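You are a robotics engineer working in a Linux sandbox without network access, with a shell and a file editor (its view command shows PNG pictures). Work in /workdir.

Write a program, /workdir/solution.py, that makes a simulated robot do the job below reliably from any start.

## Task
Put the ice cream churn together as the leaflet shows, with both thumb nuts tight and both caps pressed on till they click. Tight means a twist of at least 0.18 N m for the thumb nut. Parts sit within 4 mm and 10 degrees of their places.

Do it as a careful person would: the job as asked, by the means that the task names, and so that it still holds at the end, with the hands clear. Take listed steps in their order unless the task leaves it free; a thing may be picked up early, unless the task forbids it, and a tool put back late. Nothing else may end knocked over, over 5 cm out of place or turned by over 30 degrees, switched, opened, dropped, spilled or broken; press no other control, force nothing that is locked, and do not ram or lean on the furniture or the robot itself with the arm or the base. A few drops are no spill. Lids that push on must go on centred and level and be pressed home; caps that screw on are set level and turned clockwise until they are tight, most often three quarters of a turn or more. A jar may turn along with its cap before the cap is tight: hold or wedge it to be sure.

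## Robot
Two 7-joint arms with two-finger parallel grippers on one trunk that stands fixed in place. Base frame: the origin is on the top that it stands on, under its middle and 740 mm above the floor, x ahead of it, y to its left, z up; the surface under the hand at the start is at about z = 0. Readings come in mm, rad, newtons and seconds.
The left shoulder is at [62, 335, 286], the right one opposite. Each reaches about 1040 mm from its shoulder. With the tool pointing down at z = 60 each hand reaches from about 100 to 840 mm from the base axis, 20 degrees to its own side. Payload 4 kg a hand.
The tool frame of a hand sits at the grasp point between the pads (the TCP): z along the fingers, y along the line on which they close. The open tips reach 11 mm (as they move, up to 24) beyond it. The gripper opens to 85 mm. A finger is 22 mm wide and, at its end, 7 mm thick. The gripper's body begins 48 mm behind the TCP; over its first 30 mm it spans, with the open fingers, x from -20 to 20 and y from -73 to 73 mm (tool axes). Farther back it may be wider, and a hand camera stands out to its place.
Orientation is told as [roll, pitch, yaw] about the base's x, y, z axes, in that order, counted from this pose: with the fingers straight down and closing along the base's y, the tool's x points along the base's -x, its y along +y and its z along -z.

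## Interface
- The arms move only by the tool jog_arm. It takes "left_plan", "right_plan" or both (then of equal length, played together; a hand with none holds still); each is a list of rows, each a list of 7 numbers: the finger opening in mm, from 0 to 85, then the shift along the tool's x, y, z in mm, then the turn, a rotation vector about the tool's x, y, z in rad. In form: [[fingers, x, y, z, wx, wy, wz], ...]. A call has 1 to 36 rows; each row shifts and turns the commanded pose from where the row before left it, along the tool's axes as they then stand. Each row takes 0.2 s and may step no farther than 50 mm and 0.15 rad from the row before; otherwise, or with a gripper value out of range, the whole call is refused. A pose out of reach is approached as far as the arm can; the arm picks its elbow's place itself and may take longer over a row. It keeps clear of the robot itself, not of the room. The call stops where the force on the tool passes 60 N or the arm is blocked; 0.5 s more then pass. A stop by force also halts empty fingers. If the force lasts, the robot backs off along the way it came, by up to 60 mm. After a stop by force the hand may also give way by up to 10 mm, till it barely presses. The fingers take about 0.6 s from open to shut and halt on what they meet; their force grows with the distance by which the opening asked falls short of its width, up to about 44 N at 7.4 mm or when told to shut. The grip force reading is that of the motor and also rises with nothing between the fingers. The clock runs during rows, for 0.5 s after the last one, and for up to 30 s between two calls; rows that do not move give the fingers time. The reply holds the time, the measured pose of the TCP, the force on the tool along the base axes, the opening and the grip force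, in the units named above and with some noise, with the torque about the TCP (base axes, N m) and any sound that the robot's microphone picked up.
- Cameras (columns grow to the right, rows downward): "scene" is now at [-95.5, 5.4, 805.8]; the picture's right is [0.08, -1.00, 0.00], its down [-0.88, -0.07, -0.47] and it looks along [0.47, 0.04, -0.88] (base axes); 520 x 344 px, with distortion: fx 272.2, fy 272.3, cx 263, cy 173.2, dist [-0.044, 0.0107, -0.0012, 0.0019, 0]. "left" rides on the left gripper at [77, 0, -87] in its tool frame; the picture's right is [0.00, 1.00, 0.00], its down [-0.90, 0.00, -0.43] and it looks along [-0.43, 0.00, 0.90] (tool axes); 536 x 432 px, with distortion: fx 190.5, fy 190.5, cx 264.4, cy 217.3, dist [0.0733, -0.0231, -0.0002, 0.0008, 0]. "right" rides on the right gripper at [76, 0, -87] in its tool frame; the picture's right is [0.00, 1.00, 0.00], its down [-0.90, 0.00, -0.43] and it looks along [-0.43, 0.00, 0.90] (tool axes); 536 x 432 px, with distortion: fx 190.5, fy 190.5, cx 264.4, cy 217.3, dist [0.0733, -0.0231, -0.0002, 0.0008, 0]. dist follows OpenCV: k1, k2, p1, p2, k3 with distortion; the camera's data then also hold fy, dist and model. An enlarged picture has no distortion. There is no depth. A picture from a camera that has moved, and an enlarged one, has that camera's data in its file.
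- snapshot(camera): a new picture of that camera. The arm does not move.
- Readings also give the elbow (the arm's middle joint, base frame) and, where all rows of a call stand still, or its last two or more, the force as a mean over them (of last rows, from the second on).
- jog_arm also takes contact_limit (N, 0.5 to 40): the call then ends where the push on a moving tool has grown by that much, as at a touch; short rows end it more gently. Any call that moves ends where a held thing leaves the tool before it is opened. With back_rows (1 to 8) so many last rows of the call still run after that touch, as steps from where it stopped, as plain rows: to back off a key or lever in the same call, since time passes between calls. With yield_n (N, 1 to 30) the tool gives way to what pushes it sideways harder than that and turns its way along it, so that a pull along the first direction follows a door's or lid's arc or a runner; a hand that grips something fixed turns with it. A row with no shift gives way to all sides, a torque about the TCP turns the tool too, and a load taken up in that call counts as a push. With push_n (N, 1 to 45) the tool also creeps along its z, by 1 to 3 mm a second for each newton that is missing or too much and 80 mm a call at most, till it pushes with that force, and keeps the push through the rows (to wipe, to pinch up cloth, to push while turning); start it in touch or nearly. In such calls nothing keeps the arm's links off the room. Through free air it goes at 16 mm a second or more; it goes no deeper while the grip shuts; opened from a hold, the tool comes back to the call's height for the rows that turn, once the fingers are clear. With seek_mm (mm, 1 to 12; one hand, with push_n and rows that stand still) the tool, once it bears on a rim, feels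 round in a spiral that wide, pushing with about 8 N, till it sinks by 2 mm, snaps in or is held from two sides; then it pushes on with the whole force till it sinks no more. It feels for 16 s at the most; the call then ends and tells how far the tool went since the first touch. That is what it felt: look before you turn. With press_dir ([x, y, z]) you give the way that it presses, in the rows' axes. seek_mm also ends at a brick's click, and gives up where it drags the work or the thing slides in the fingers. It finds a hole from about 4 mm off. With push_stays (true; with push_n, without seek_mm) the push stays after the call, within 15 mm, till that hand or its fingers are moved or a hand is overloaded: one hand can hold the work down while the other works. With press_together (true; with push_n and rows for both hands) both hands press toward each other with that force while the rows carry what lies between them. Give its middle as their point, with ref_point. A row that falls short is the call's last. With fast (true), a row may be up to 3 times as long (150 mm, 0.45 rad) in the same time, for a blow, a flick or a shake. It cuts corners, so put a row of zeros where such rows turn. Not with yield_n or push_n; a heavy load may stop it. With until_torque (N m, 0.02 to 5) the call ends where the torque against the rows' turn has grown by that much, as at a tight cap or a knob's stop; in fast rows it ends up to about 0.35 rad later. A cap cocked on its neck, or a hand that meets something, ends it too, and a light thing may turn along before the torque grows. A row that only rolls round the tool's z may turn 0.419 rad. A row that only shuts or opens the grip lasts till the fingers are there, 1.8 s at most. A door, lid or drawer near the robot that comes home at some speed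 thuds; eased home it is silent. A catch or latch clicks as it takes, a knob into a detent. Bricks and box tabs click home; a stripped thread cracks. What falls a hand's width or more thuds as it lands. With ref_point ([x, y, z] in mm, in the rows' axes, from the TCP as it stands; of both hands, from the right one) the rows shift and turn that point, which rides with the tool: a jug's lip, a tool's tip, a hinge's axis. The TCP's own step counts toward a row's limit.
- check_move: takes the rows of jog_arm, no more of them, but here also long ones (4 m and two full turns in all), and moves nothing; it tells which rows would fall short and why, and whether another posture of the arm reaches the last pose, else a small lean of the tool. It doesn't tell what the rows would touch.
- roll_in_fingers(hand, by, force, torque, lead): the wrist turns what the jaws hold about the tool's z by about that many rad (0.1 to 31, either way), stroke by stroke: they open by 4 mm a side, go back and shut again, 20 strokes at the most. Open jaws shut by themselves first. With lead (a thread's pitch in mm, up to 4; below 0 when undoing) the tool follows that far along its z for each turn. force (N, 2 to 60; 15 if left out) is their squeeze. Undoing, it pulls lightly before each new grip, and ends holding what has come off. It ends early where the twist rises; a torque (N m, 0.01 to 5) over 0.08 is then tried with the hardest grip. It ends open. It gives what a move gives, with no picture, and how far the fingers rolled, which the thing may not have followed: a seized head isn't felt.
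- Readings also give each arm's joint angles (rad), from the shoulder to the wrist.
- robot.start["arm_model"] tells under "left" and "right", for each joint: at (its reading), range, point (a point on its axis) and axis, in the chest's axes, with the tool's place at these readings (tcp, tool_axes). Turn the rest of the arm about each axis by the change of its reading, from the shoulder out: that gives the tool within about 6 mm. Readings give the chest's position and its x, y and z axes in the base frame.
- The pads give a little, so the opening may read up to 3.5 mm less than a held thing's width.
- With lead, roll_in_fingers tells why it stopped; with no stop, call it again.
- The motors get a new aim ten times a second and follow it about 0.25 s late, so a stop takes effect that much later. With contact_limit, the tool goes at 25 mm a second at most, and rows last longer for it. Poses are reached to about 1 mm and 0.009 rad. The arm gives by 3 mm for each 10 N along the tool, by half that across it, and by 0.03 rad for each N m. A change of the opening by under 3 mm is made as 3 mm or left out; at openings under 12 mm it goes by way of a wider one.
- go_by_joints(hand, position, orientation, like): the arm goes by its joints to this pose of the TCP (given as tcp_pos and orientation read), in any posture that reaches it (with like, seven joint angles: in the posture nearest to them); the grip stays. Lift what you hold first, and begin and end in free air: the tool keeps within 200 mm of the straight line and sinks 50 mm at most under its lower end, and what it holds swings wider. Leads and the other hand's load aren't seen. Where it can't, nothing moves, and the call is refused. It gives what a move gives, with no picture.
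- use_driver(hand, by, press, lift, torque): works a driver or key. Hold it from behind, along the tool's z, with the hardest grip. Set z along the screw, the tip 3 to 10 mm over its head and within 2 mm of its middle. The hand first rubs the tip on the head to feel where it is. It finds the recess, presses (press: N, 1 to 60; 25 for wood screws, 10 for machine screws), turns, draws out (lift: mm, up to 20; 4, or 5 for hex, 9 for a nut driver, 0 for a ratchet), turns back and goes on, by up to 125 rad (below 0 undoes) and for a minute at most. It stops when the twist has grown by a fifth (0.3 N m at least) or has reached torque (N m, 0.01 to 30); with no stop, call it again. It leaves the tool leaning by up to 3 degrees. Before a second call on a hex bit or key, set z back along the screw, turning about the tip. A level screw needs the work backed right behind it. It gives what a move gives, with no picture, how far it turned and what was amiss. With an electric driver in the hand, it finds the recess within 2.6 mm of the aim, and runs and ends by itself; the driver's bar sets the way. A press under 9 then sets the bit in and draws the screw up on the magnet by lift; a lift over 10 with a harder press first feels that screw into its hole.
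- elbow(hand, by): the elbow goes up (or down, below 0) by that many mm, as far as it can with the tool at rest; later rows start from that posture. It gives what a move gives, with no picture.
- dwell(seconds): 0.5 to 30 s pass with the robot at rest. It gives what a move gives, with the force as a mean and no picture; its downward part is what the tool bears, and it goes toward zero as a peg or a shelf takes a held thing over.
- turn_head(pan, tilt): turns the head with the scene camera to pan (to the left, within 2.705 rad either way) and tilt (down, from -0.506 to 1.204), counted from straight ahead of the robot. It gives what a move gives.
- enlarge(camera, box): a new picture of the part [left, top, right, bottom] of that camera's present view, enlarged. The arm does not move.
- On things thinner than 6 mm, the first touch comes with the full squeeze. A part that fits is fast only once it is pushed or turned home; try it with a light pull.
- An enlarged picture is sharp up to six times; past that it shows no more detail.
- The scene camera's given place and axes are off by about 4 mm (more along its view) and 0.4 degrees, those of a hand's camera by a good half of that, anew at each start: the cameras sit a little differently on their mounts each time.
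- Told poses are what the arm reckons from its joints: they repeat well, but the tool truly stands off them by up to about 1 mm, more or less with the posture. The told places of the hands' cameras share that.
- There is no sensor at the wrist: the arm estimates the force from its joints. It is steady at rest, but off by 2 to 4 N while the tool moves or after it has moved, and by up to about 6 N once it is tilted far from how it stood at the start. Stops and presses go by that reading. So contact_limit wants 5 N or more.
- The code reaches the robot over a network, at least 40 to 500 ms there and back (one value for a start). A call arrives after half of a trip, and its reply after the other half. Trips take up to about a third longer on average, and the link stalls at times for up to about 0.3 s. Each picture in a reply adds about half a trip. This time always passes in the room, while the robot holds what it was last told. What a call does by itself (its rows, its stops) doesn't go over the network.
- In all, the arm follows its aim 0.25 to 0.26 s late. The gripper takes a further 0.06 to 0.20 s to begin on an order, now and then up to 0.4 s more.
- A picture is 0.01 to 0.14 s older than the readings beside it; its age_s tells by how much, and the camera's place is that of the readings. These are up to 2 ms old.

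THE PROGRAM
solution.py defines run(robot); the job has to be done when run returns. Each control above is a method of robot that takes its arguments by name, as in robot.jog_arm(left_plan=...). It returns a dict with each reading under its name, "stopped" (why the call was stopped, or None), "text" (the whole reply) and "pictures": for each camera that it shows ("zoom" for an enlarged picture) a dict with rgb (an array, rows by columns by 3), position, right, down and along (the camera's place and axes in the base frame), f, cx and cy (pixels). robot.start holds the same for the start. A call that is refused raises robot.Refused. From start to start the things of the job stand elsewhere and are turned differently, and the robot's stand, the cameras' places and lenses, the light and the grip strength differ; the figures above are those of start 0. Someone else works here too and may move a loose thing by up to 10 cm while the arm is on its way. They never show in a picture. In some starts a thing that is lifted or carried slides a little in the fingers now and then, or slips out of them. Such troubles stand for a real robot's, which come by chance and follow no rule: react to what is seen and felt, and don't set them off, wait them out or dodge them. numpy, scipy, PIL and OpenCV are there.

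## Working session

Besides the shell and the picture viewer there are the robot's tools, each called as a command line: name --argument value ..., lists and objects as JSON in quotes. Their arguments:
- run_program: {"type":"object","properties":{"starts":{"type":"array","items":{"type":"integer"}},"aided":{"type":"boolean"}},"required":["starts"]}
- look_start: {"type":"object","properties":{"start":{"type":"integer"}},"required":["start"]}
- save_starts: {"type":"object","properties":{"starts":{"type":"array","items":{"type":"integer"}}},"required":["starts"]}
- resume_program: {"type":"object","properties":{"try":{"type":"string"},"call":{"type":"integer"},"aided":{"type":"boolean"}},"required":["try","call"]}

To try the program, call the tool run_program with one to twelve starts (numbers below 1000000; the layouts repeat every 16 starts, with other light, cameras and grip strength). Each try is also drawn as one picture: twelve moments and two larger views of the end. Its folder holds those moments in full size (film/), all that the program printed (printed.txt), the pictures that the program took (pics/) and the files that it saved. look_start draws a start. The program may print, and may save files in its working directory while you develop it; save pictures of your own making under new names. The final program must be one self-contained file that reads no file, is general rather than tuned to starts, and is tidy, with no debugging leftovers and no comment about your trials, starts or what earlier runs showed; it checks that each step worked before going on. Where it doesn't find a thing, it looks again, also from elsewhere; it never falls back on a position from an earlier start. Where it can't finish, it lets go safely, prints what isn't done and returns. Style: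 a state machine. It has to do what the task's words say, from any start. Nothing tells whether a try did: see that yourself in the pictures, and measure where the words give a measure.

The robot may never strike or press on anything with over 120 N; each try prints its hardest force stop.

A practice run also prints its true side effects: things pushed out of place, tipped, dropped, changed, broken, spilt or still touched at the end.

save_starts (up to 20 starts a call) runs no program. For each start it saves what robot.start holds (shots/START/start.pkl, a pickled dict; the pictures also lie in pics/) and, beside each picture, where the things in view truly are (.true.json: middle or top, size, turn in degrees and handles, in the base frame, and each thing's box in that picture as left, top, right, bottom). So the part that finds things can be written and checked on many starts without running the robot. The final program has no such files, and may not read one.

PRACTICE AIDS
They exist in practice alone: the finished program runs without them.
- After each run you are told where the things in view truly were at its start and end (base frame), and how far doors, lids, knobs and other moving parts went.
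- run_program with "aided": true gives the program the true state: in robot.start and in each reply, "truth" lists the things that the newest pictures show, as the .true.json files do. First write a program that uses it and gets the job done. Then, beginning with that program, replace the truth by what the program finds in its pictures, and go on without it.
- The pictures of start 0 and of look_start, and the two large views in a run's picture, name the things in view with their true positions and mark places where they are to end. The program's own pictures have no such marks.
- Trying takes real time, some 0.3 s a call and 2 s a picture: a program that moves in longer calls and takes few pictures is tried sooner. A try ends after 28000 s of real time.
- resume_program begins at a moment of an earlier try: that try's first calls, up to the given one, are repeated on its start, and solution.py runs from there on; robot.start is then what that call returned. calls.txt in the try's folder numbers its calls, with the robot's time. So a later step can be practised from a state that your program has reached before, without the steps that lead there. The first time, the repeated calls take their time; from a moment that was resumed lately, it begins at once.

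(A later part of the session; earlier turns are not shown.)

run_program --starts '[48,52,54,55,56,57,58,59,60,61,62,63]' --aided true

```text
start 48: the program ran to its end; ended at 1573 s after 654 calls; force stops 0; side effects: none; picture: runs/048_start48/film.png
truly, at the start (base frame, mm): churn tub middle [414.0, 6.0, 81.0], turned 114.0 degrees; cream can middle [286.0, -184.0, 53.0], turned -147.0 degrees; dasher shaft middle [81.0, -152.0, 83.0], turned 45.0 degrees; can lid middle [192.0, 115.0, 13.0], turned 179.0 degrees; wooden scraper middle [198.0, -269.0, 51.0], turned 45.0 degrees; wooden scraper middle [156.0, -226.0, 51.0], turned 45.0 degrees; bridge bar middle [400.0, 272.0, 5.0], turned 43.0 degrees; bearing collar middle [672.0, 369.0, 4.0], turned 103.0 degrees; crank arm middle [570.0, 159.0, 37.0], turned 3.0 degrees; crank grip middle [535.0, 365.0, 25.0], turned -71.0 degrees; thumb nut middle [462.0, 181.0, 8.0], turned 91.0 degrees; thumb nut middle [533.0, 291.0, 8.0], turned 151.0 degrees; shaft cap middle [617.0, 82.0, 9.0], turned -31.0 degrees; grip cap middle [688.0, 149.0, 8.0], turned -170.0 degrees; leaflet middle [353.0, 497.0, 133.0], turned 42.0 degrees
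truly, at the end (base frame, mm): churn tub middle [414.0, 6.0, 81.0], turned 115.0 degrees; cream can middle [413.0, 7.0, 65.0], turned -47.0 degrees; can lid middle [414.0, 6.0, 124.0], turned 143.0 degrees; wooden scraper middle [399.0, 35.0, 79.0], turned 116.0 degrees; bridge bar middle [414.0, 6.0, 143.0], turned -65.0 degrees; bearing collar middle [413.0, 7.0, 152.0], turned 53.0 degrees; crank arm middle [428.0, -22.0, 192.0], turned -63.0 degrees; crank grip middle [443.0, -54.0, 194.0], turned -120.0 degrees; thumb nut middle [455.0, -84.0, 156.0], turned -16.0 degrees; thumb nut middle [373.0, 96.0, 156.0], turned 142.0 degrees; shaft cap middle [413.0, 7.0, 180.0], turned -52.0 degrees; grip cap middle [443.0, -54.0, 228.0], turned 156.0 degrees; leaflet middle [353.0, 497.0, 133.0], turned 42.0 degrees
  SLID scraper 0 0.31 0.67 [ 0.05 -0.57 -1.31]
  SLID lid 0 0.15 0.67 [ 0.15  0.2  -6.03]
  SLID bridge 0.2 0.79 0.89 [ 0.08 -0.23  0.58]
  SLID thumb nut 0 0.22 0.72 [ 0.28 -0.33 -1.42]
The churn is put together.

start 52: the program ran to its end; ended at 2064 s after 823 calls; force stops 0; side effects: none; picture: runs/048_start52/film.png
truly, at the start (base frame, mm): churn tub middle [364.0, 60.0, 81.0], turned 45.0 degrees; cream can middle [203.0, -97.0, 53.0], turned -141.0 degrees; dasher shaft middle [81.0, -152.0, 83.0], turned 45.0 degrees; can lid middle [445.0, -107.0, 13.0], turned 143.0 degrees; wooden scraper middle [198.0, -269.0, 51.0], turned 45.0 degrees; wooden scraper middle [156.0, -226.0, 51.0], turned 45.0 degrees; bridge bar middle [606.0, 444.0, 5.0], turned -126.0 degrees; bearing collar middle [253.0, 230.0, 4.0], turned -171.0 degrees; crank arm middle [222.0, 115.0, 37.0], turned -134.0 degrees; crank grip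 middle [458.0, 346.0, 25.0], turned 159.0 degrees; thumb nut middle [513.0, 223.0, 8.0], turned 30.0 degrees; thumb nut middle [578.0, 110.0, 8.0], turned -67.0 degrees; shaft cap middle [426.0, 208.0, 9.0], turned -115.0 degrees; grip cap middle [741.0, 287.0, 8.0], turned 52.0 degrees; leaflet middle [376.0, 472.0, 133.0], turned 44.0 degrees
truly, at the end (base frame, mm): churn tub middle [364.0, 60.0, 81.0], turned 45.0 degrees; cream can middle [364.0, 61.0, 65.0], turned -140.0 degrees; can lid middle [364.0, 61.0, 124.0], turned 113.0 degrees; wooden scraper middle [342.0, 39.0, 78.0], turned -135.0 degrees; bridge bar middle [365.0, 61.0, 143.0], turned -135.0 degrees; bearing collar middle [364.0, 61.0, 152.0], turned -141.0 degrees; crank arm middle [341.0, 39.0, 192.0], turned -135.0 degrees; crank grip middle [315.0, 15.0, 194.0], turned 159.0 degrees; thumb nut middle [434.0, 130.0, 156.0], turned -5.0 degrees; thumb nut middle [294.0, -10.0, 156.0], turned -114.0 degrees; shaft cap middle [364.0, 62.0, 182.0], turned -100.0 degrees; grip cap middle [315.0, 14.0, 228.0], turned 7.0 degrees; leaflet middle [376.0, 472.0, 133.0], turned 44.0 degrees
  SLID scraper 0 0.33 0.45 [ 0.24  0.29 -0.51]
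  SLID bridge 0 0.8 0.88 [0.15 0.16 0.48]
Setback: the fingers met something at the crank arm.
Setback: the fingers met something at the crank arm.
Setback: the fingers met something at the crank arm.
Setback: the fingers met something at the crank arm.
Setback: the fingers met something at the crank arm.
Setback: the fingers met something at the crank arm.
Setback: the fingers met something at the crank arm.
Setback: the fingers met something at the crank arm.
Setback: the fingers met something at the crank arm.
Setback: the fingers met something at the crank arm.
Setback: the fingers met something at the crank arm.
  SLID grip cap 0.2 0.5 0.59 [-1.07  0.81 -1.94]
The churn is put together.

start 54: the program ran to its end; ended at 2040 s after 727 calls; force stops 0; side effects: none; picture: runs/048_start54/film.png
truly, at the start (base frame, mm): churn tub middle [150.0, 134.0, 81.0], turned 93.0 degrees; cream can middle [-50.0, 134.0, 53.0], turned 9.0 degrees; dasher shaft middle [115.0, -200.0, 83.0], turned 90.0 degrees; can lid middle [333.0, 85.0, 13.0], turned -110.0 degrees; wooden scraper middle [280.0, -200.0, 51.0], turned 90.0 degrees; wooden scraper middle [220.0, -200.0, 51.0], turned 90.0 degrees; bridge bar middle [83.0, 571.0, 5.0], turned 86.0 degrees; bearing collar middle [206.0, 392.0, 4.0], turned -129.0 degrees; crank arm middle [322.0, 609.0, 37.0], turned 165.0 degrees; crank grip middle [270.0, 291.0, 25.0], turned -132.0 degrees; thumb nut middle [368.0, 403.0, 8.0], turned 178.0 degrees; thumb nut middle [178.0, 464.0, 8.0], turned 71.0 degrees; shaft cap middle [237.0, 561.0, 9.0], turned -170.0 degrees; grip cap middle [221.0, 470.0, 8.0], turned -96.0 degrees
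truly, at the end (base frame, mm): churn tub middle [150.0, 135.0, 81.0], turned 93.0 degrees; cream can middle [150.0, 136.0, 65.0], turned -18.0 degrees; can lid middle [149.0, 135.0, 124.0], turned -62.0 degrees; bridge bar middle [150.0, 135.0, 143.0], turned -87.0 degrees; bearing collar middle [149.0, 136.0, 152.0], turned -157.0 degrees; crank arm middle [150.0, 104.0, 192.0], turned -88.0 degrees; crank grip middle [151.0, 69.0, 194.0], turned -114.0 degrees; thumb nut middle [145.0, 234.0, 156.0], turned 119.0 degrees; thumb nut middle [155.0, 36.0, 156.0], turned -46.0 degrees; shaft cap middle [149.0, 136.0, 181.0], turned 58.0 degrees; grip cap middle [151.0, 68.0, 228.0], turned 144.0 degrees
The churn is put together.

start 55: the program ran to its end; ended at 1603 s after 612 calls; force stops 0; side effects: none; picture: runs/048_start55/film.png
truly, at the start (base frame, mm): churn tub middle [364.0, 60.0, 81.0], turned 45.0 degrees; cream can middle [168.0, -59.0, 53.0], turned -121.0 degrees; dasher shaft middle [81.0, -152.0, 83.0], turned 45.0 degrees; can lid middle [404.0, -153.0, 13.0], turned 77.0 degrees; wooden scraper middle [198.0, -269.0, 51.0], turned 45.0 degrees; wooden scraper middle [156.0, -226.0, 51.0], turned 45.0 degrees; bridge bar middle [565.0, 379.0, 5.0], turned -128.0 degrees; bearing collar middle [467.0, 191.0, 4.0], turned 61.0 degrees; crank arm middle [781.0, 274.0, 37.0], turned -138.0 degrees; crank grip middle [546.0, 148.0, 25.0], turned 3.0 degrees; thumb nut middle [263.0, 195.0, 8.0], turned -9.0 degrees; thumb nut middle [461.0, -45.0, 8.0], turned -169.0 degrees; shaft cap middle [681.0, 275.0, 9.0], turned -142.0 degrees; grip cap middle [400.0, 226.0, 8.0], turned -108.0 degrees; leaflet middle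 [360.0, 500.0, 133.0], turned 35.0 degrees
truly, at the end (base frame, mm): churn tub middle [364.0, 60.0, 81.0], turned 45.0 degrees; cream can middle [365.0, 61.0, 65.0], turned -108.0 degrees; can lid middle [365.0, 61.0, 124.0], turned 90.0 degrees; bridge bar middle [365.0, 61.0, 143.0], turned -135.0 degrees; bearing collar middle [364.0, 61.0, 152.0], turned -1.0 degrees; crank arm middle [339.0, 38.0, 192.0], turned -138.0 degrees; crank grip middle [313.0, 15.0, 193.0], turned -15.0 degrees; thumb nut middle [434.0, 130.0, 156.0], turned -71.0 degrees; thumb nut middle [294.0, -10.0, 156.0], turned -46.0 degrees; shaft cap middle [364.0, 60.0, 181.0], turned -160.0 degrees; grip cap middle [313.0, 14.0, 227.0], turned 144.0 degrees; leaflet middle [360.0, 500.0, 133.0], turned 35.0 degrees
  SLID bridge 0 0.79 0.87 [0.17 0.19 0.57]
The churn is put together.

start 56: the program ran to its end; ended at 647 s after 363 calls; force stops 0; side effects: none; picture: runs/048_start56/film.png
truly, at the start (base frame, mm): churn tub middle [209.0, -209.0, 81.0], turned -90.0 degrees; cream can middle [331.0, 11.0, 53.0], turned -178.0 degrees; dasher shaft middle [235.0, 150.0, 83.0], turned -90.0 degrees; can lid middle [142.0, 20.0, 13.0], turned 92.0 degrees; wooden scraper middle [70.0, 150.0, 51.0], turned -90.0 degrees; wooden scraper middle [130.0, 150.0, 51.0], turned -90.0 degrees; bridge bar middle [238.0, -477.0, 5.0], turned -96.0 degrees; bearing collar middle [131.0, -707.0, 4.0], turned -178.0 degrees; crank arm middle [60.0, -146.0, 37.0], turned 50.0 degrees; crank grip middle [301.0, -665.0, 25.0], turned 67.0 degrees; thumb nut middle [377.0, -172.0, 8.0], turned 63.0 degrees; thumb nut middle [99.0, -595.0, 8.0], turned -14.0 degrees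; shaft cap middle [90.0, -547.0, 9.0], turned 124.0 degrees; grip cap middle [171.0, -533.0, 8.0], turned 124.0 degrees
truly, at the end (base frame, mm): churn tub middle [209.0, -209.0, 81.0], turned -90.0 degrees; cream can middle [210.0, -208.0, 65.0], turned 137.0 degrees; dasher shaft middle [210.0, -208.0, 99.0], turned -93.0 degrees; can lid middle [142.0, 20.0, 13.0], turned 92.0 degrees; wooden scraper middle [219.0, -95.0, 6.0], turned -97.0 degrees; wooden scraper middle [208.0, -240.0, 78.0], turned -90.0 degrees; bridge bar middle [238.0, -477.0, 5.0], turned -96.0 degrees; bearing collar middle [131.0, -707.0, 4.0], turned -178.0 degrees; crank arm middle [60.0, -146.0, 37.0], turned 50.0 degrees; crank grip middle [301.0, -665.0, 25.0], turned 67.0 degrees; thumb nut middle [377.0, -172.0, 8.0], turned 63.0 degrees; thumb nut middle [99.0, -595.0, 8.0], turned -14.0 degrees; shaft cap middle [90.0, -547.0, 9.0], turned 124.0 degrees; grip cap middle [171.0, -533.0, 8.0], turned 124.0 degrees; leaflet middle [487.0, -463.0, 133.0], turned -99.0 degrees
Setback: the scraper slipped out of the right hand.
No hand can take the scraper.
Not done: scraper, lid, bridge, collar, thumb nut, thumb nut, crank arm, shaft cap, crank grip, grip cap.

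start 57: the program ran to its end; ended at 1694 s after 637 calls; force stops 0; side effects: none; picture: runs/048_start57/film.png
truly, at the start (base frame, mm): churn tub middle [446.0, 58.0, 81.0], turned -42.0 degrees; cream can middle [226.0, -7.0, 53.0], turned 173.0 degrees; dasher shaft middle [117.0, -117.0, 83.0], turned 45.0 degrees; can lid middle [369.0, -164.0, 13.0], turned -67.0 degrees; wooden scraper middle [233.0, -233.0, 51.0], turned 45.0 degrees; wooden scraper middle [191.0, -191.0, 51.0], turned 45.0 degrees; bridge bar middle [652.0, 358.0, 5.0], turned -105.0 degrees; bearing collar middle [629.0, 57.0, 4.0], turned 74.0 degrees; crank arm middle [602.0, 143.0, 37.0], turned -27.0 degrees; crank grip middle [509.0, 263.0, 25.0], turned -31.0 degrees; thumb nut middle [249.0, 178.0, 8.0], turned 7.0 degrees; thumb nut middle [725.0, 184.0, 8.0], turned 97.0 degrees; shaft cap middle [474.0, 309.0, 9.0], turned -134.0 degrees; grip cap middle [670.0, 84.0, 8.0], turned 26.0 degrees; leaflet middle [340.0, 488.0, 133.0], turned 40.0 degrees
truly, at the end (base frame, mm): churn tub middle [446.0, 58.0, 81.0], turned -42.0 degrees; cream can middle [445.0, 58.0, 65.0], turned 72.0 degrees; can lid middle [444.0, 58.0, 124.0], turned -51.0 degrees; bridge bar middle [446.0, 59.0, 143.0], turned 138.0 degrees; bearing collar middle [444.0, 59.0, 152.0], turned 4.0 degrees; crank arm middle [469.0, 38.0, 193.0], turned -40.0 degrees; crank grip middle [494.0, 16.0, 195.0], turned -55.0 degrees; thumb nut middle [372.0, 124.0, 156.0], turned -13.0 degrees; thumb nut middle [520.0, -8.0, 156.0], turned 53.0 degrees; shaft cap middle [444.0, 59.0, 181.0], turned -160.0 degrees; grip cap middle [496.0, 16.0, 228.0], turned 1.0 degrees;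 leaflet middle [340.0, 488.0, 133.0], turned 40.0 degrees
  SLID cream can 0 0.42 0.73 [-0.38 -0.09 -2.37]
  SLID scraper 0 0.59 0.67 [ 0.34 -0.47  1.02]
  SLID lid 0.2 0.65 0.74 [ 0.66 -0.59 -0.82]
  SLID crank arm 0 0.12 0.86 [-3.89  3.4   0.59]
The churn is put together.

start 58: the program ran to its end; ended at 1539 s after 652 calls; force stops 0; side effects: none; picture: runs/048_start58/film.png
truly, at the start (base frame, mm): churn tub middle [315.0, -21.0, 81.0], turned -43.0 degrees; cream can middle [146.0, 168.0, 53.0], turned 123.0 degrees; dasher shaft middle [11.0, -152.0, 83.0], turned 45.0 degrees; can lid middle [220.0, -207.0, 13.0], turned 31.0 degrees; wooden scraper middle [127.0, -269.0, 51.0], turned 45.0 degrees; wooden scraper middle [85.0, -226.0, 51.0], turned 45.0 degrees; bridge bar middle [366.0, 283.0, 5.0], turned 41.0 degrees; bearing collar middle [571.0, 104.0, 4.0], turned 32.0 degrees; crank arm middle [615.0, 201.0, 37.0], turned 179.0 degrees; crank grip middle [499.0, 214.0, 25.0], turned 129.0 degrees; thumb nut middle [497.0, 146.0, 8.0], turned -119.0 degrees; thumb nut middle [739.0, 337.0, 8.0], turned 10.0 degrees; shaft cap middle [389.0, 157.0, 9.0], turned -79.0 degrees; grip cap middle [592.0, 292.0, 8.0], turned 168.0 degrees; leaflet middle [339.0, 502.0, 133.0], turned 45.0 degrees
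truly, at the end (base frame, mm): churn tub middle [315.0, -21.0, 81.0], turned -43.0 degrees; cream can middle [316.0, -21.0, 65.0], turned 171.0 degrees; dasher shaft middle [316.0, -21.0, 99.0], turned 136.0 degrees; can lid middle [315.0, -21.0, 124.0], turned 80.0 degrees; bridge bar middle [314.0, -21.0, 143.0], turned -42.0 degrees; bearing collar middle [315.0, -20.0, 152.0], turned 18.0 degrees; crank arm middle [293.0, 3.0, 192.0], turned 135.0 degrees; crank grip middle [267.0, 27.0, 194.0], turned 85.0 degrees; thumb nut middle [242.0, 46.0, 156.0], turned -92.0 degrees; thumb nut middle [388.0, -88.0, 156.0], turned -48.0 degrees; shaft cap middle [316.0, -20.0, 181.0], turned -154.0 degrees; grip cap middle [267.0, 28.0, 227.0], turned 109.0 degrees; leaflet middle [339.0, 502.0, 133.0], turned 45.0 degrees
  SLID cream can 0 0.69 0.82 [0.01 0.45 0.13]
  SLID dasher 0 0.59 0.71 [ 0.4  -0.03  2.37]
  SLID scraper 0 0.62 0.69 [-0.18  0.06 -0.27]
  SLID scraper 0.2 0.5 0.6 [-0.76  0.92 -1.33]
  SLID lid 0.2 0.66 0.74 [ 0.53 -0.61 -0.7 ]
  SLID bridge 0 0.77 0.87 [ 0.36 -0.21  0.52]
The churn is put together.

start 59: the program ran to its end; ended at 1726 s after 651 calls; force stops 0; side effects: none; picture: runs/048_start59/film.png
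truly, at the start (base frame, mm): churn tub middle [388.0, 63.0, 81.0], turned 41.0 degrees; cream can middle [166.0, -28.0, 53.0], turned -118.0 degrees; dasher shaft middle [81.0, -152.0, 83.0], turned 45.0 degrees; can lid middle [307.0, -208.0, 13.0], turned -63.0 degrees; wooden scraper middle [198.0, -269.0, 51.0], turned 45.0 degrees; wooden scraper middle [156.0, -226.0, 51.0], turned 45.0 degrees; bridge bar middle [363.0, 231.0, 5.0], turned 45.0 degrees; bearing collar middle [553.0, 244.0, 4.0], turned 179.0 degrees; crank arm middle [543.0, 349.0, 37.0], turned -14.0 degrees; crank grip middle [529.0, -9.0, 25.0], turned -22.0 degrees; thumb nut middle [663.0, 88.0, 8.0], turned -109.0 degrees; thumb nut middle [476.0, 240.0, 8.0], turned -34.0 degrees; shaft cap middle [792.0, 254.0, 9.0], turned -145.0 degrees; grip cap middle [678.0, 359.0, 8.0], turned 44.0 degrees; leaflet middle [394.0, 514.0, 133.0], turned 44.0 degrees
truly, at the end (base frame, mm): churn tub middle [388.0, 63.0, 81.0], turned 41.0 degrees; cream can middle [387.0, 62.0, 65.0], turned -110.0 degrees; dasher shaft middle [386.0, 62.0, 99.0], turned -137.0 degrees; can lid middle [387.0, 62.0, 124.0], turned 7.0 degrees; bridge bar middle [387.0, 63.0, 143.0], turned 41.0 degrees; bearing collar middle [386.0, 62.0, 152.0], turned -150.0 degrees; crank arm middle [409.0, 85.0, 193.0], turned 43.0 degrees; crank grip middle [434.0, 109.0, 194.0], turned -69.0 degrees; thumb nut middle [313.0, -2.0, 156.0], turned -157.0 degrees; thumb nut middle [462.0, 128.0, 156.0], turned -113.0 degrees; shaft cap middle [386.0, 62.0, 181.0], turned 180.0 degrees; grip cap middle [434.0, 109.0, 228.0], turned 10.0 degrees; leaflet middle [394.0, 514.0, 133.0], turned 44.0 degrees
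  SLID lid 0.2 0.66 0.74 [ 0.79 -0.58 -0.62]
  SLID bridge 0 0.79 0.89 [0.16 0.13 0.42]
Setback: the collar is no longer where it was.
  SLID crank arm 0 0.67 0.79 [0.3  0.11 0.34]
The churn is put together.

start 60: the program ran to its end; ended at 1438 s after 619 calls; force stops 0; side effects: none; picture: runs/048_start60/film.png
truly, at the start (base frame, mm): churn tub middle [426.0, 32.0, 81.0], turned -132.0 degrees; cream can middle [235.0, -64.0, 53.0], turned 93.0 degrees; dasher shaft middle [81.0, -81.0, 83.0], turned 45.0 degrees; can lid middle [207.0, 154.0, 13.0], turned 101.0 degrees; wooden scraper middle [198.0, -198.0, 51.0], turned 45.0 degrees; wooden scraper middle [156.0, -156.0, 51.0], turned 45.0 degrees; bridge bar middle [485.0, 401.0, 5.0], turned 36.0 degrees; bearing collar middle [380.0, 305.0, 4.0], turned 46.0 degrees; crank arm middle [682.0, 277.0, 37.0], turned 20.0 degrees; crank grip middle [562.0, 303.0, 25.0], turned -73.0 degrees; thumb nut middle [657.0, 454.0, 8.0], turned 40.0 degrees; thumb nut middle [321.0, 251.0, 8.0], turned 163.0 degrees; shaft cap middle [406.0, 240.0, 9.0], turned 56.0 degrees; grip cap middle [511.0, 270.0, 8.0], turned 174.0 degrees; leaflet middle [290.0, 524.0, 133.0], turned 50.0 degrees
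truly, at the end (base frame, mm): churn tub middle [426.0, 32.0, 81.0], turned -132.0 degrees; cream can middle [425.0, 32.0, 65.0], turned 99.0 degrees; dasher shaft middle [425.0, 33.0, 99.0], turned 48.0 degrees; can lid middle [425.0, 33.0, 124.0], turned 74.0 degrees; bridge bar middle [426.0, 33.0, 143.0], turned 47.0 degrees; bearing collar middle [426.0, 34.0, 152.0], turned 35.0 degrees; crank arm middle [448.0, 59.0, 192.0], turned 48.0 degrees; crank grip middle [471.0, 84.0, 193.0], turned -104.0 degrees; thumb nut middle [359.0, -41.0, 156.0], turned -44.0 degrees; thumb nut middle [492.0, 105.0, 156.0], turned 144.0 degrees; shaft cap middle [426.0, 34.0, 181.0], turned 59.0 degrees; grip cap middle [472.0, 86.0, 227.0], turned 166.0 degrees; leaflet middle [290.0, 524.0, 133.0], turned 50.0 degrees
  SLID cream can 0 0.37 0.81 [-0.65 -0.3  -4.22]
  SLID scraper 0 0.33 0.7 [-0.33 -0.74 -3.56]
  SLID lid 0.2 0.63 0.71 [ 0.6   0.51 -0.38]
  SLID thumb nut 0 0.69 0.75 [-0.17  0.23 -0.31]
  SLID crank arm 0 0.73 0.83 [-2.03 -2.42  0.44]
The churn is put together.

start 61: the program ran to its end; ended at 1455 s after 672 calls; force stops 0; side effects: none; picture: runs/048_start61/film.png
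truly, at the start (base frame, mm): churn tub middle [364.0, 60.0, 81.0], turned 45.0 degrees; cream can middle [153.0, -13.0, 53.0], turned 66.0 degrees; dasher shaft middle [81.0, -152.0, 83.0], turned 45.0 degrees; can lid middle [311.0, -177.0, 13.0], turned 129.0 degrees; wooden scraper middle [198.0, -269.0, 51.0], turned 45.0 degrees; wooden scraper middle [156.0, -226.0, 51.0], turned 45.0 degrees; bridge bar middle [553.0, 294.0, 5.0], turned 37.0 degrees; bearing collar middle [639.0, 180.0, 4.0], turned -157.0 degrees; crank arm middle [744.0, 293.0, 37.0], turned 31.0 degrees; crank grip middle [572.0, 206.0, 25.0], turned 173.0 degrees; thumb nut middle [329.0, 197.0, 8.0], turned -61.0 degrees; thumb nut middle [727.0, 174.0, 8.0], turned -55.0 degrees; shaft cap middle [627.0, 276.0, 9.0], turned -37.0 degrees; grip cap middle [549.0, 43.0, 8.0], turned -143.0 degrees; leaflet middle [403.0, 499.0, 133.0], turned 60.0 degrees
truly, at the end (base frame, mm): churn tub middle [363.0, 60.0, 81.0], turned 45.0 degrees; cream can middle [363.0, 59.0, 65.0], turned 96.0 degrees; can lid middle [364.0, 60.0, 124.0], turned 143.0 degrees; bridge bar middle [364.0, 60.0, 143.0], turned 45.0 degrees; bearing collar middle [362.0, 60.0, 152.0], turned -172.0 degrees; crank arm middle [385.0, 83.0, 192.0], turned 45.0 degrees; crank grip middle [409.0, 108.0, 194.0], turned 158.0 degrees; thumb nut middle [293.0, -10.0, 156.0], turned -89.0 degrees; thumb nut middle [433.0, 130.0, 156.0], turned -72.0 degrees; shaft cap middle [362.0, 60.0, 181.0], turned -97.0 degrees; grip cap middle [409.0, 109.0, 228.0], turned -131.0 degrees; leaflet middle [403.0, 499.0, 133.0], turned 60.0 degrees
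  SLID scraper 0 0.1 0.57 [-0.18  0.    2.22]
The scraper did not go in.
  SLID bridge 0 0.8 0.88 [0.15 0.15 0.5 ]
The churn is put together.

start 62: the program ran to its end; ended at 1523 s after 637 calls; force stops 0; side effects: none; picture: runs/048_start62/film.png
truly, at the start (base frame, mm): churn tub middle [392.0, 53.0, 81.0], turned 53.0 degrees; cream can middle [142.0, 63.0, 53.0], turned -68.0 degrees; dasher shaft middle [81.0, -152.0, 83.0], turned 45.0 degrees; can lid middle [247.0, -80.0, 13.0], turned -39.0 degrees; wooden scraper middle [198.0, -269.0, 51.0], turned 45.0 degrees; wooden scraper middle [156.0, -226.0, 51.0], turned 45.0 degrees; bridge bar middle [369.0, 256.0, 5.0], turned 51.0 degrees; bearing collar middle [518.0, 146.0, 4.0], turned -30.0 degrees; crank arm middle [450.0, -110.0, 37.0], turned 12.0 degrees; crank grip middle [597.0, 443.0, 25.0], turned -33.0 degrees; thumb nut middle [518.0, -43.0, 8.0], turned -20.0 degrees; thumb nut middle [583.0, 129.0, 8.0], turned 111.0 degrees; shaft cap middle [747.0, 230.0, 9.0], turned -81.0 degrees; grip cap middle [481.0, 199.0, 8.0], turned -41.0 degrees; leaflet middle [369.0, 497.0, 133.0], turned 44.0 degrees
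truly, at the end (base frame, mm): churn tub middle [392.0, 53.0, 81.0], turned 53.0 degrees; cream can middle [393.0, 53.0, 65.0], turned -75.0 degrees; dasher shaft middle [393.0, 54.0, 99.0], turned 51.0 degrees; can lid middle [393.0, 53.0, 124.0], turned 28.0 degrees; wooden scraper middle [413.0, 79.0, 79.0], turned -128.0 degrees; wooden scraper middle [373.0, 30.0, 79.0], turned 51.0 degrees; bridge bar middle [393.0, 53.0, 143.0], turned -127.0 degrees; bearing collar middle [393.0, 54.0, 152.0], turned -128.0 degrees; crank arm middle [372.0, 29.0, 192.0], turned -129.0 degrees; crank grip middle [350.0, 3.0, 194.0], turned -101.0 degrees; thumb nut middle [332.0, -26.0, 156.0], turned -27.0 degrees; thumb nut middle [452.0, 132.0, 156.0], turned 103.0 degrees; shaft cap middle [393.0, 55.0, 181.0], turned -135.0 degrees; grip cap middle [350.0, 2.0, 228.0], turned -111.0 degrees; leaflet middle [369.0, 497.0, 133.0], turned 44.0 degrees
Setback: the lid slipped out of the left hand.
The churn is put together.

start 63: the program ran to its end; ended at 1779 s after 680 calls; force stops 0; side effects: none; picture: runs/048_start63/film.png
truly, at the start (base frame, mm): churn tub middle [432.0, 55.0, 81.0], turned -139.0 degrees; cream can middle [200.0, 100.0, 53.0], turned 66.0 degrees; dasher shaft middle [81.0, -81.0, 83.0], turned 45.0 degrees; can lid middle [264.0, -70.0, 13.0], turned -154.0 degrees; wooden scraper middle [198.0, -198.0, 51.0], turned 45.0 degrees; wooden scraper middle [156.0, -156.0, 51.0], turned 45.0 degrees; bridge bar middle [456.0, 425.0, 5.0], turned -149.0 degrees; bearing collar middle [531.0, 334.0, 4.0], turned -106.0 degrees; crank arm middle [735.0, 514.0, 37.0], turned 131.0 degrees; crank grip middle [692.0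, 241.0, 25.0], turned 15.0 degrees; thumb nut middle [492.0, 294.0, 8.0], turned -87.0 degrees; thumb nut middle [626.0, 294.0, 8.0], turned 12.0 degrees; shaft cap middle [321.0, 197.0, 9.0], turned -45.0 degrees; grip cap middle [762.0, 340.0, 8.0], turned -25.0 degrees; leaflet middle [291.0, 512.0, 133.0], turned 43.0 degrees
truly, at the end (base frame, mm): churn tub middle [432.0, 55.0, 81.0], turned -139.0 degrees; cream can middle [433.0, 56.0, 65.0], turned 33.0 degrees; dasher shaft middle [433.0, 56.0, 99.0], turned 43.0 degrees; can lid middle [433.0, 56.0, 124.0], turned -80.0 degrees; wooden scraper middle [409.0, 34.0, 78.0], turned 43.0 degrees; wooden scraper middle [456.0, 78.0, 79.0], turned -138.0 degrees; bridge bar middle [433.0, 56.0, 143.0], turned -139.0 degrees; bearing collar middle [432.0, 55.0, 152.0], turned -169.0 degrees; crank arm middle [408.0, 33.0, 192.0], turned -137.0 degrees; crank grip middle [382.0, 9.0, 194.0], turned -16.0 degrees; thumb nut middle [507.0, 120.0, 156.0], turned -125.0 degrees; thumb nut middle [357.0, -9.0, 156.0], turned -50.0 degrees; shaft cap middle [432.0, 55.0, 181.0], turned -106.0 degrees; grip cap middle [381.0, 9.0, 227.0], turned -73.0 degrees; leaflet middle [291.0, 512.0, 133.0], turned 43.0 degrees
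  SLID dasher 0 0.25 0.78 [ 1.38  1.21 -3.38]
Setback: the scraper slipped out of the left hand.
  SLID scraper 0 0.49 0.69 [-0.27  0.08 -1.22]
  SLID scraper 0 0.41 0.67 [ 0.66  0.24 -2.62]
  SLID scraper 0 0.08 0.53 [-0.03 -0.14 -1.01]
The scraper did not go in.
  SLID crank arm 0 0.6 0.74 [ 2.16  2.06 -0.83]
  SLID grip cap 0 0.3 0.5 [-0.34  0.4   0.89]
The churn is put together.
```

```bash
cd /workdir; F='s/array//g; s/  */ /g; s/row [0-9, ]*(row/(row/'; L=runs/048_start56/log.txt; tail -32 $L | sed "$F" | cut -c1-190; echo; L=runs/048_start52/log.txt; grep -n "crank" $L | head -12 | sed "$F" | cut -c1-190;  grep "crank arm" $L | grep "PLAN" | sed "$F" | cut -c1-160
```

```text
 down 6 off seat [-0.2 -0.4 0.2] force [-0.5 -0.7 -0.4]
[15] seated dasher 0.77 at [ 209.9 -208.4 19.2] -89.6 moved [-0.1 -0.1 3.2] [0.2 0.5 0.2] | true-mine [ 0.4 0.1 -3.2] yaw -90.0 tilt 0 z [16.0, 183.0]
PLAN scraper right effort 11.9 rest 0 polar [ 1.43 488.79 88.54 0.14 -0. ] spot (0, ([295.74, 27.96]), ([ 0.97, 430.64, 66.54, 0.91, 0. ])) call 235 t 374.1
[16] locate scraper 0.58 at [130.1 151. 22. ] 89.5 moved [-4.5 -5.1 -0. ] [ 0. 0. -0.5] | true-mine [-0.1 -1. 0.5] yaw -90.0 tilt 0 z [22.0, 79.0]
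PLAN scraper right effort 13.5 rest 0 polar [ 1.55 483.8 88.54 0.02 -0. ] spot (0, ([295.74, 27.96]), ([ 0.97, 430.64, 66.54, 0.91, 0. ])) call 247 t 412.9
[17] locate scraper 0.5 at [ 70.1 151.1 22. ] 89.8 moved [-4.4 -5.1 -0. ] [ 0. 0. -0.3] | true-mine [-0.1 -1.1 0.5] yaw -90.0 tilt 0 z [22.0, 79.0]
PLAN scraper right effort 14.8 rest 0 polar [ 1.41 485.11 88.54 0.15 -0. ] spot (0, ([295.74, 27.96]), ([ 0.97, 430.64, 66.54, 0.91, 0. ])) call 251 t 420.3
[18] locate scraper 0.66 at [130.2 151.1 22. ] 89.9 moved [ 0.1 -0.1 0. ] [ 0. -0. 0.4] | true-mine [-0.2 -1.1 0.5] yaw -90.0 tilt 0 z [22.0, 79.0]
[19] locate scraper 0.62 at [130.3 151.1 22. ] 89.5 moved [-0. -0.1 -0. ] [ 0. 0. -0.5] | true-mine [-0.3 -1.1 0.5] yaw -90.0 tilt 0 z [22.0, 79.0]
gap 11.9 force [ 0.9 -0.9 0. ] tool [ 0.38 0.12 -0.94]
[20] held scraper 0.59 at [130.6 151.2 22. ] 89.2 moved [ 0.1 0.1 -0. ] [ 0.2 0.2 -0. ] | true-mine [-0.7 -1.3 0.5] yaw -91.0 tilt 0 z [22.0, 79.0]
[21] held scraper 0.73 at [295.2 27.4 40.5] 107.6 moved [0.1 0. 0. ] [ 0. -0.1 0. ] | true-mine [-0.2 -1.5 -0. ] yaw -73.0 tilt 0 z [40.0, 97.0]
PLAN scraper left effort 6.6 rest 0 polar [ -0.92 381.51 66.54 -0.34 0. ] spot None call 269 t 454.9
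[22] locate scraper 0.55 at [295. 26.6 -0. ] -72.1 moved [ 0.7 -0.9 -0. ] [ 0. -0. -0.1] | true-mine [-0. 0.4 0.5] yaw -73.0 tilt 0 z [0.0, 57.0]
[23] locate scraper 0.48 at [294.9 26.6 -0. ] -72.0 moved [-0. -0.1 -0. ] [0. 0. 0.1] | true-mine [0.1 0.4 0.5] yaw -73.0 tilt 0 z [0.0, 57.0]
gap 11.9 force [-1. -0.7 -0.2] tool [-0.9 0.37 0.67]
[24] held scraper 0.43 at [294. 26.9 0. ] -71.9 moved [-0.6 0.2 0. ] [ 0.6 -0.2 0. ] | true-mine [ 0.1 -0.8 0.5] yaw -72.0 tilt 1 z [0.0, 57.0]
[25] locate dasher 0.76 at [ 209.5 -208.7 16. ] -89.8 moved [ 0.2 -0.5 0. ] [-0. -0.3 0. ] | true-mine [ 0.5 -0.7 -0. ] yaw -90.0 tilt 0 z [16.0, 183.0]
[26] held scraper 0.58 at [ 175.9 -209.8 141.2] -89.6 moved [-0.2 -0.1 -0.5] [ 0.1 -0.2 0. ] | true-mine [ 0.1 -1.2 1.3] yaw -90.0 tilt 0 z [142.0, 199.0]
[27] held scraper 0.5 at [ 210. -240.4 106.4] -89.6 moved [0.7 0.1 0.6] [ 0.2 -0.3 0.1] | true-mine [ 0.1 -0.6 0.1] yaw -90.0 tilt 0 z [107.0, 164.0]
 down 6 off seat [-1.4 1. 0.3] force [-0.2 -3. -0.3]
[28] seated scraper 0.84 at [ 208.9 -241.5 52.9] -90.0 moved [ 0.8 -0.7 2.9] [ 1.1 -0.2 -0.2] | true-mine [-0.4 1.5 -3.4] yaw -90.0 tilt 0 z [50.0, 107.0]
PLAN scraper right effort 15.2 rest 0 polar [ 1.54 479.54 88.54 0.03 -0. ] spot None call 313 t 553.1
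[29] locate scraper 0.67 at [ 70.3 150.9 22. ] 89.7 moved [-0.2 -0.2 -0. ] [ 0. 0. -0.1] | true-mine [-0.3 -0.9 0.5] yaw -90.0 tilt 0 z [22.0, 79.0]
[30] locate scraper 0.6 at [ 70.2 151.1 22. ] 89.7 moved [0.2 0.1 0. ] [ 0. -0. 0.] | true-mine [-0.2 -1.1 0.5] yaw -90.0 tilt 0 z [22.0, 79.0]
gap 11.9 force [ 1.3 -0.9 1.4] tool [-0.04 0.2 -0.26]
[31] held scraper 0.76 at [ 69.9 150.8 22. ] 89.6 moved [-0.3 0.2 -0. ] [0.3 0.3 0.1] | true-mine [-0.1 -1.1 0.5] yaw -90.0 tilt 0 z [22.0, 79.0]
 * 333 heard: thud | stopped in row 17 (right hand): the held thing left the tool; the commanded pose is now the measured one
Setback: the scraper slipped out of the right hand.
found scraper rest 1 [191.1 -92. 6. ] -8 | true-mine [-0.3 0.7 -0. ] yaw -97.0 tilt 90 z [0.0, 12.0] call 359
No hand can take the scraper.
Not done: scraper, lid, bridge, collar, thumb nut, thumb nut, crank arm, shaft cap, crank grip, grip cap.

5:found crank arm rest 0 [249.4 136.6 0. ] -134 | true-mine [-5.6 1.2 0. ] yaw -134.0 tilt 0 z [0.0, 74.0] call 36
6:found crank grip rest 0 [466.7 346.9 0. ] 0 | true-mine [-8.7 -0.9 0. ] yaw 159.0 tilt 0 z [0.0, 50.0] call 39
144:PLAN crank arm right effort 8.2 rest 0 polar [ 1.22 465.08 27.93 -0.41 0.4 ] spot None call 465 t 1287.1
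145:[70] locate crank arm 0.85 at [242.2 135.8 -0. ] -133.8 moved [ 5.5 -4.6 -0. ] [ 0. -0. -0.] | true-mine [1.6 1.9 0. ] yaw -134.0 tilt 0 z [0.0, 74.0]
146:PLAN crank arm right effort 6.8 rest 0 polar [ 1.23 461.92 27.9 -0.43 0.4 ] spot None call 475 t 1316.4
147:[71] locate crank arm 0.9 at [242.1 135.9 -0. ] -133.8 moved [-0. -0.1 -0. ] [ 0. -0. 0.] | true-mine [1.7 1.9 0. ] yaw -134.0 tilt 0 z [0.0, 74.0]
148:[72] locate crank arm 0.88 at [242.4 135.9 -0.1] -133.8 moved [-0.2 0.2 -0. ] [ 0. 0. -0.] | true-mine [1.4 1.9 0.1] yaw -134.0 tilt 0 z [0.0, 74.0]
149:Setback: the fingers met something at the crank arm.
150:PLAN crank arm left effort 8.0 rest 0 polar [ -0.96 266.44 27.86 -1.37 -0.4 ] spot None call 485 t 1333.2
152:[73] locate crank arm 0.74 at [243.6 137.9 -0.1] -134.0 moved [-2.3 -0.5 0. ] [ 0. -0. -0.2] | true-mine [ 0.2 -0.2 0.1] yaw -134.0 tilt 0 z [0.0, 74.0]
153:[74] locate crank arm 0.59 at [243.1 137.9 -0. ] -133.9 moved [ 0.3 -0.4 0. ] [ 0. -0. 0.] | true-mine [ 0.7 -0.2 0. ] yaw -134.0 tilt 0 z [0.0, 74.0]
154:Setback: the fingers met something at the crank arm.
PLAN crank arm right effort 8.2 rest 0 polar [ 1.22 465.08 27.93 -0.41 0.4 ] spot None call 465 t 1287.1
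PLAN crank arm right effort 6.8 rest 0 polar [ 1.23 461.92 27.9 -0.43 0.4 ] spot None call 475 t 1316.4
PLAN crank arm left effort 8.0 rest 0 polar [ -0.96 266.44 27.86 -1.37 -0.4 ] spot None call 485 t 1333.2
PLAN crank arm left effort 7.8 rest 0 polar [ -0.96 265.15 27.89 1.76 0.4 ] spot None call 503 t 1376.3
PLAN crank arm right effort 10.4 rest 0 polar [ 1.23 464.11 27.84 2.73 -0.4 ] spot None call 515 t 1401.4
PLAN crank arm right effort 9.9 rest 0 polar [ 1.23 463. 27.81 -0.42 0.4 ] spot None call 533 t 1448.7
PLAN crank arm left effort 11.0 rest 0 polar [ -0.96 264.72 27.76 -1.38 -0.4 ] spot None call 544 t 1471.8
PLAN crank arm left effort 10.7 rest 0 polar [ -0.95 263.42 27.78 -1.39 -0.4 ] spot None call 556 t 1505.9
PLAN crank arm left effort 10.9 rest 0 polar [ -0.95 263.24 27.72 1.75 0.4 ] spot None call 567 t 1524.7
PLAN crank arm right effort 13.4 rest 0 polar [ 1.23 467.61 27.68 2.72 -0.4 ] spot None call 577 t 1546.0
PLAN crank arm right effort 12.9 rest 0 polar [ 1.23 466.03 27.63 -0.43 0.4 ] spot None call 594 t 1592.4
PLAN crank arm left effort 14.2 rest 0 polar [ -0.95 263.54 27.61 -1.39 -0.4 ] spot None call 605 t 1615.8
PLAN crank arm left effort 13.8 rest 0 polar [ -0.93 261.79 27.62 -1.41 -0.4 ] spot None call 617 t 1650.5
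PLAN crank arm left effort 14.1 rest 0 polar [ -0.93 261.71 27.62 1.73 0.4 ] spot None call 627 t 1667.7
PLAN crank arm right effort 12.5 rest 0 polar [ 1.26 443.78 66.22 -0.97 -0. ] spot (0, ([204. , 196.18]), ([ 1.32, 475.02, 66.54, -0.58, 0. ])) call 637 t 1688.
PLAN crank arm right effort 1.7 rest 0 polar [ 1.31 507.27 25.54 -0.06 0. ] spot None call 664 t 1756.3
```

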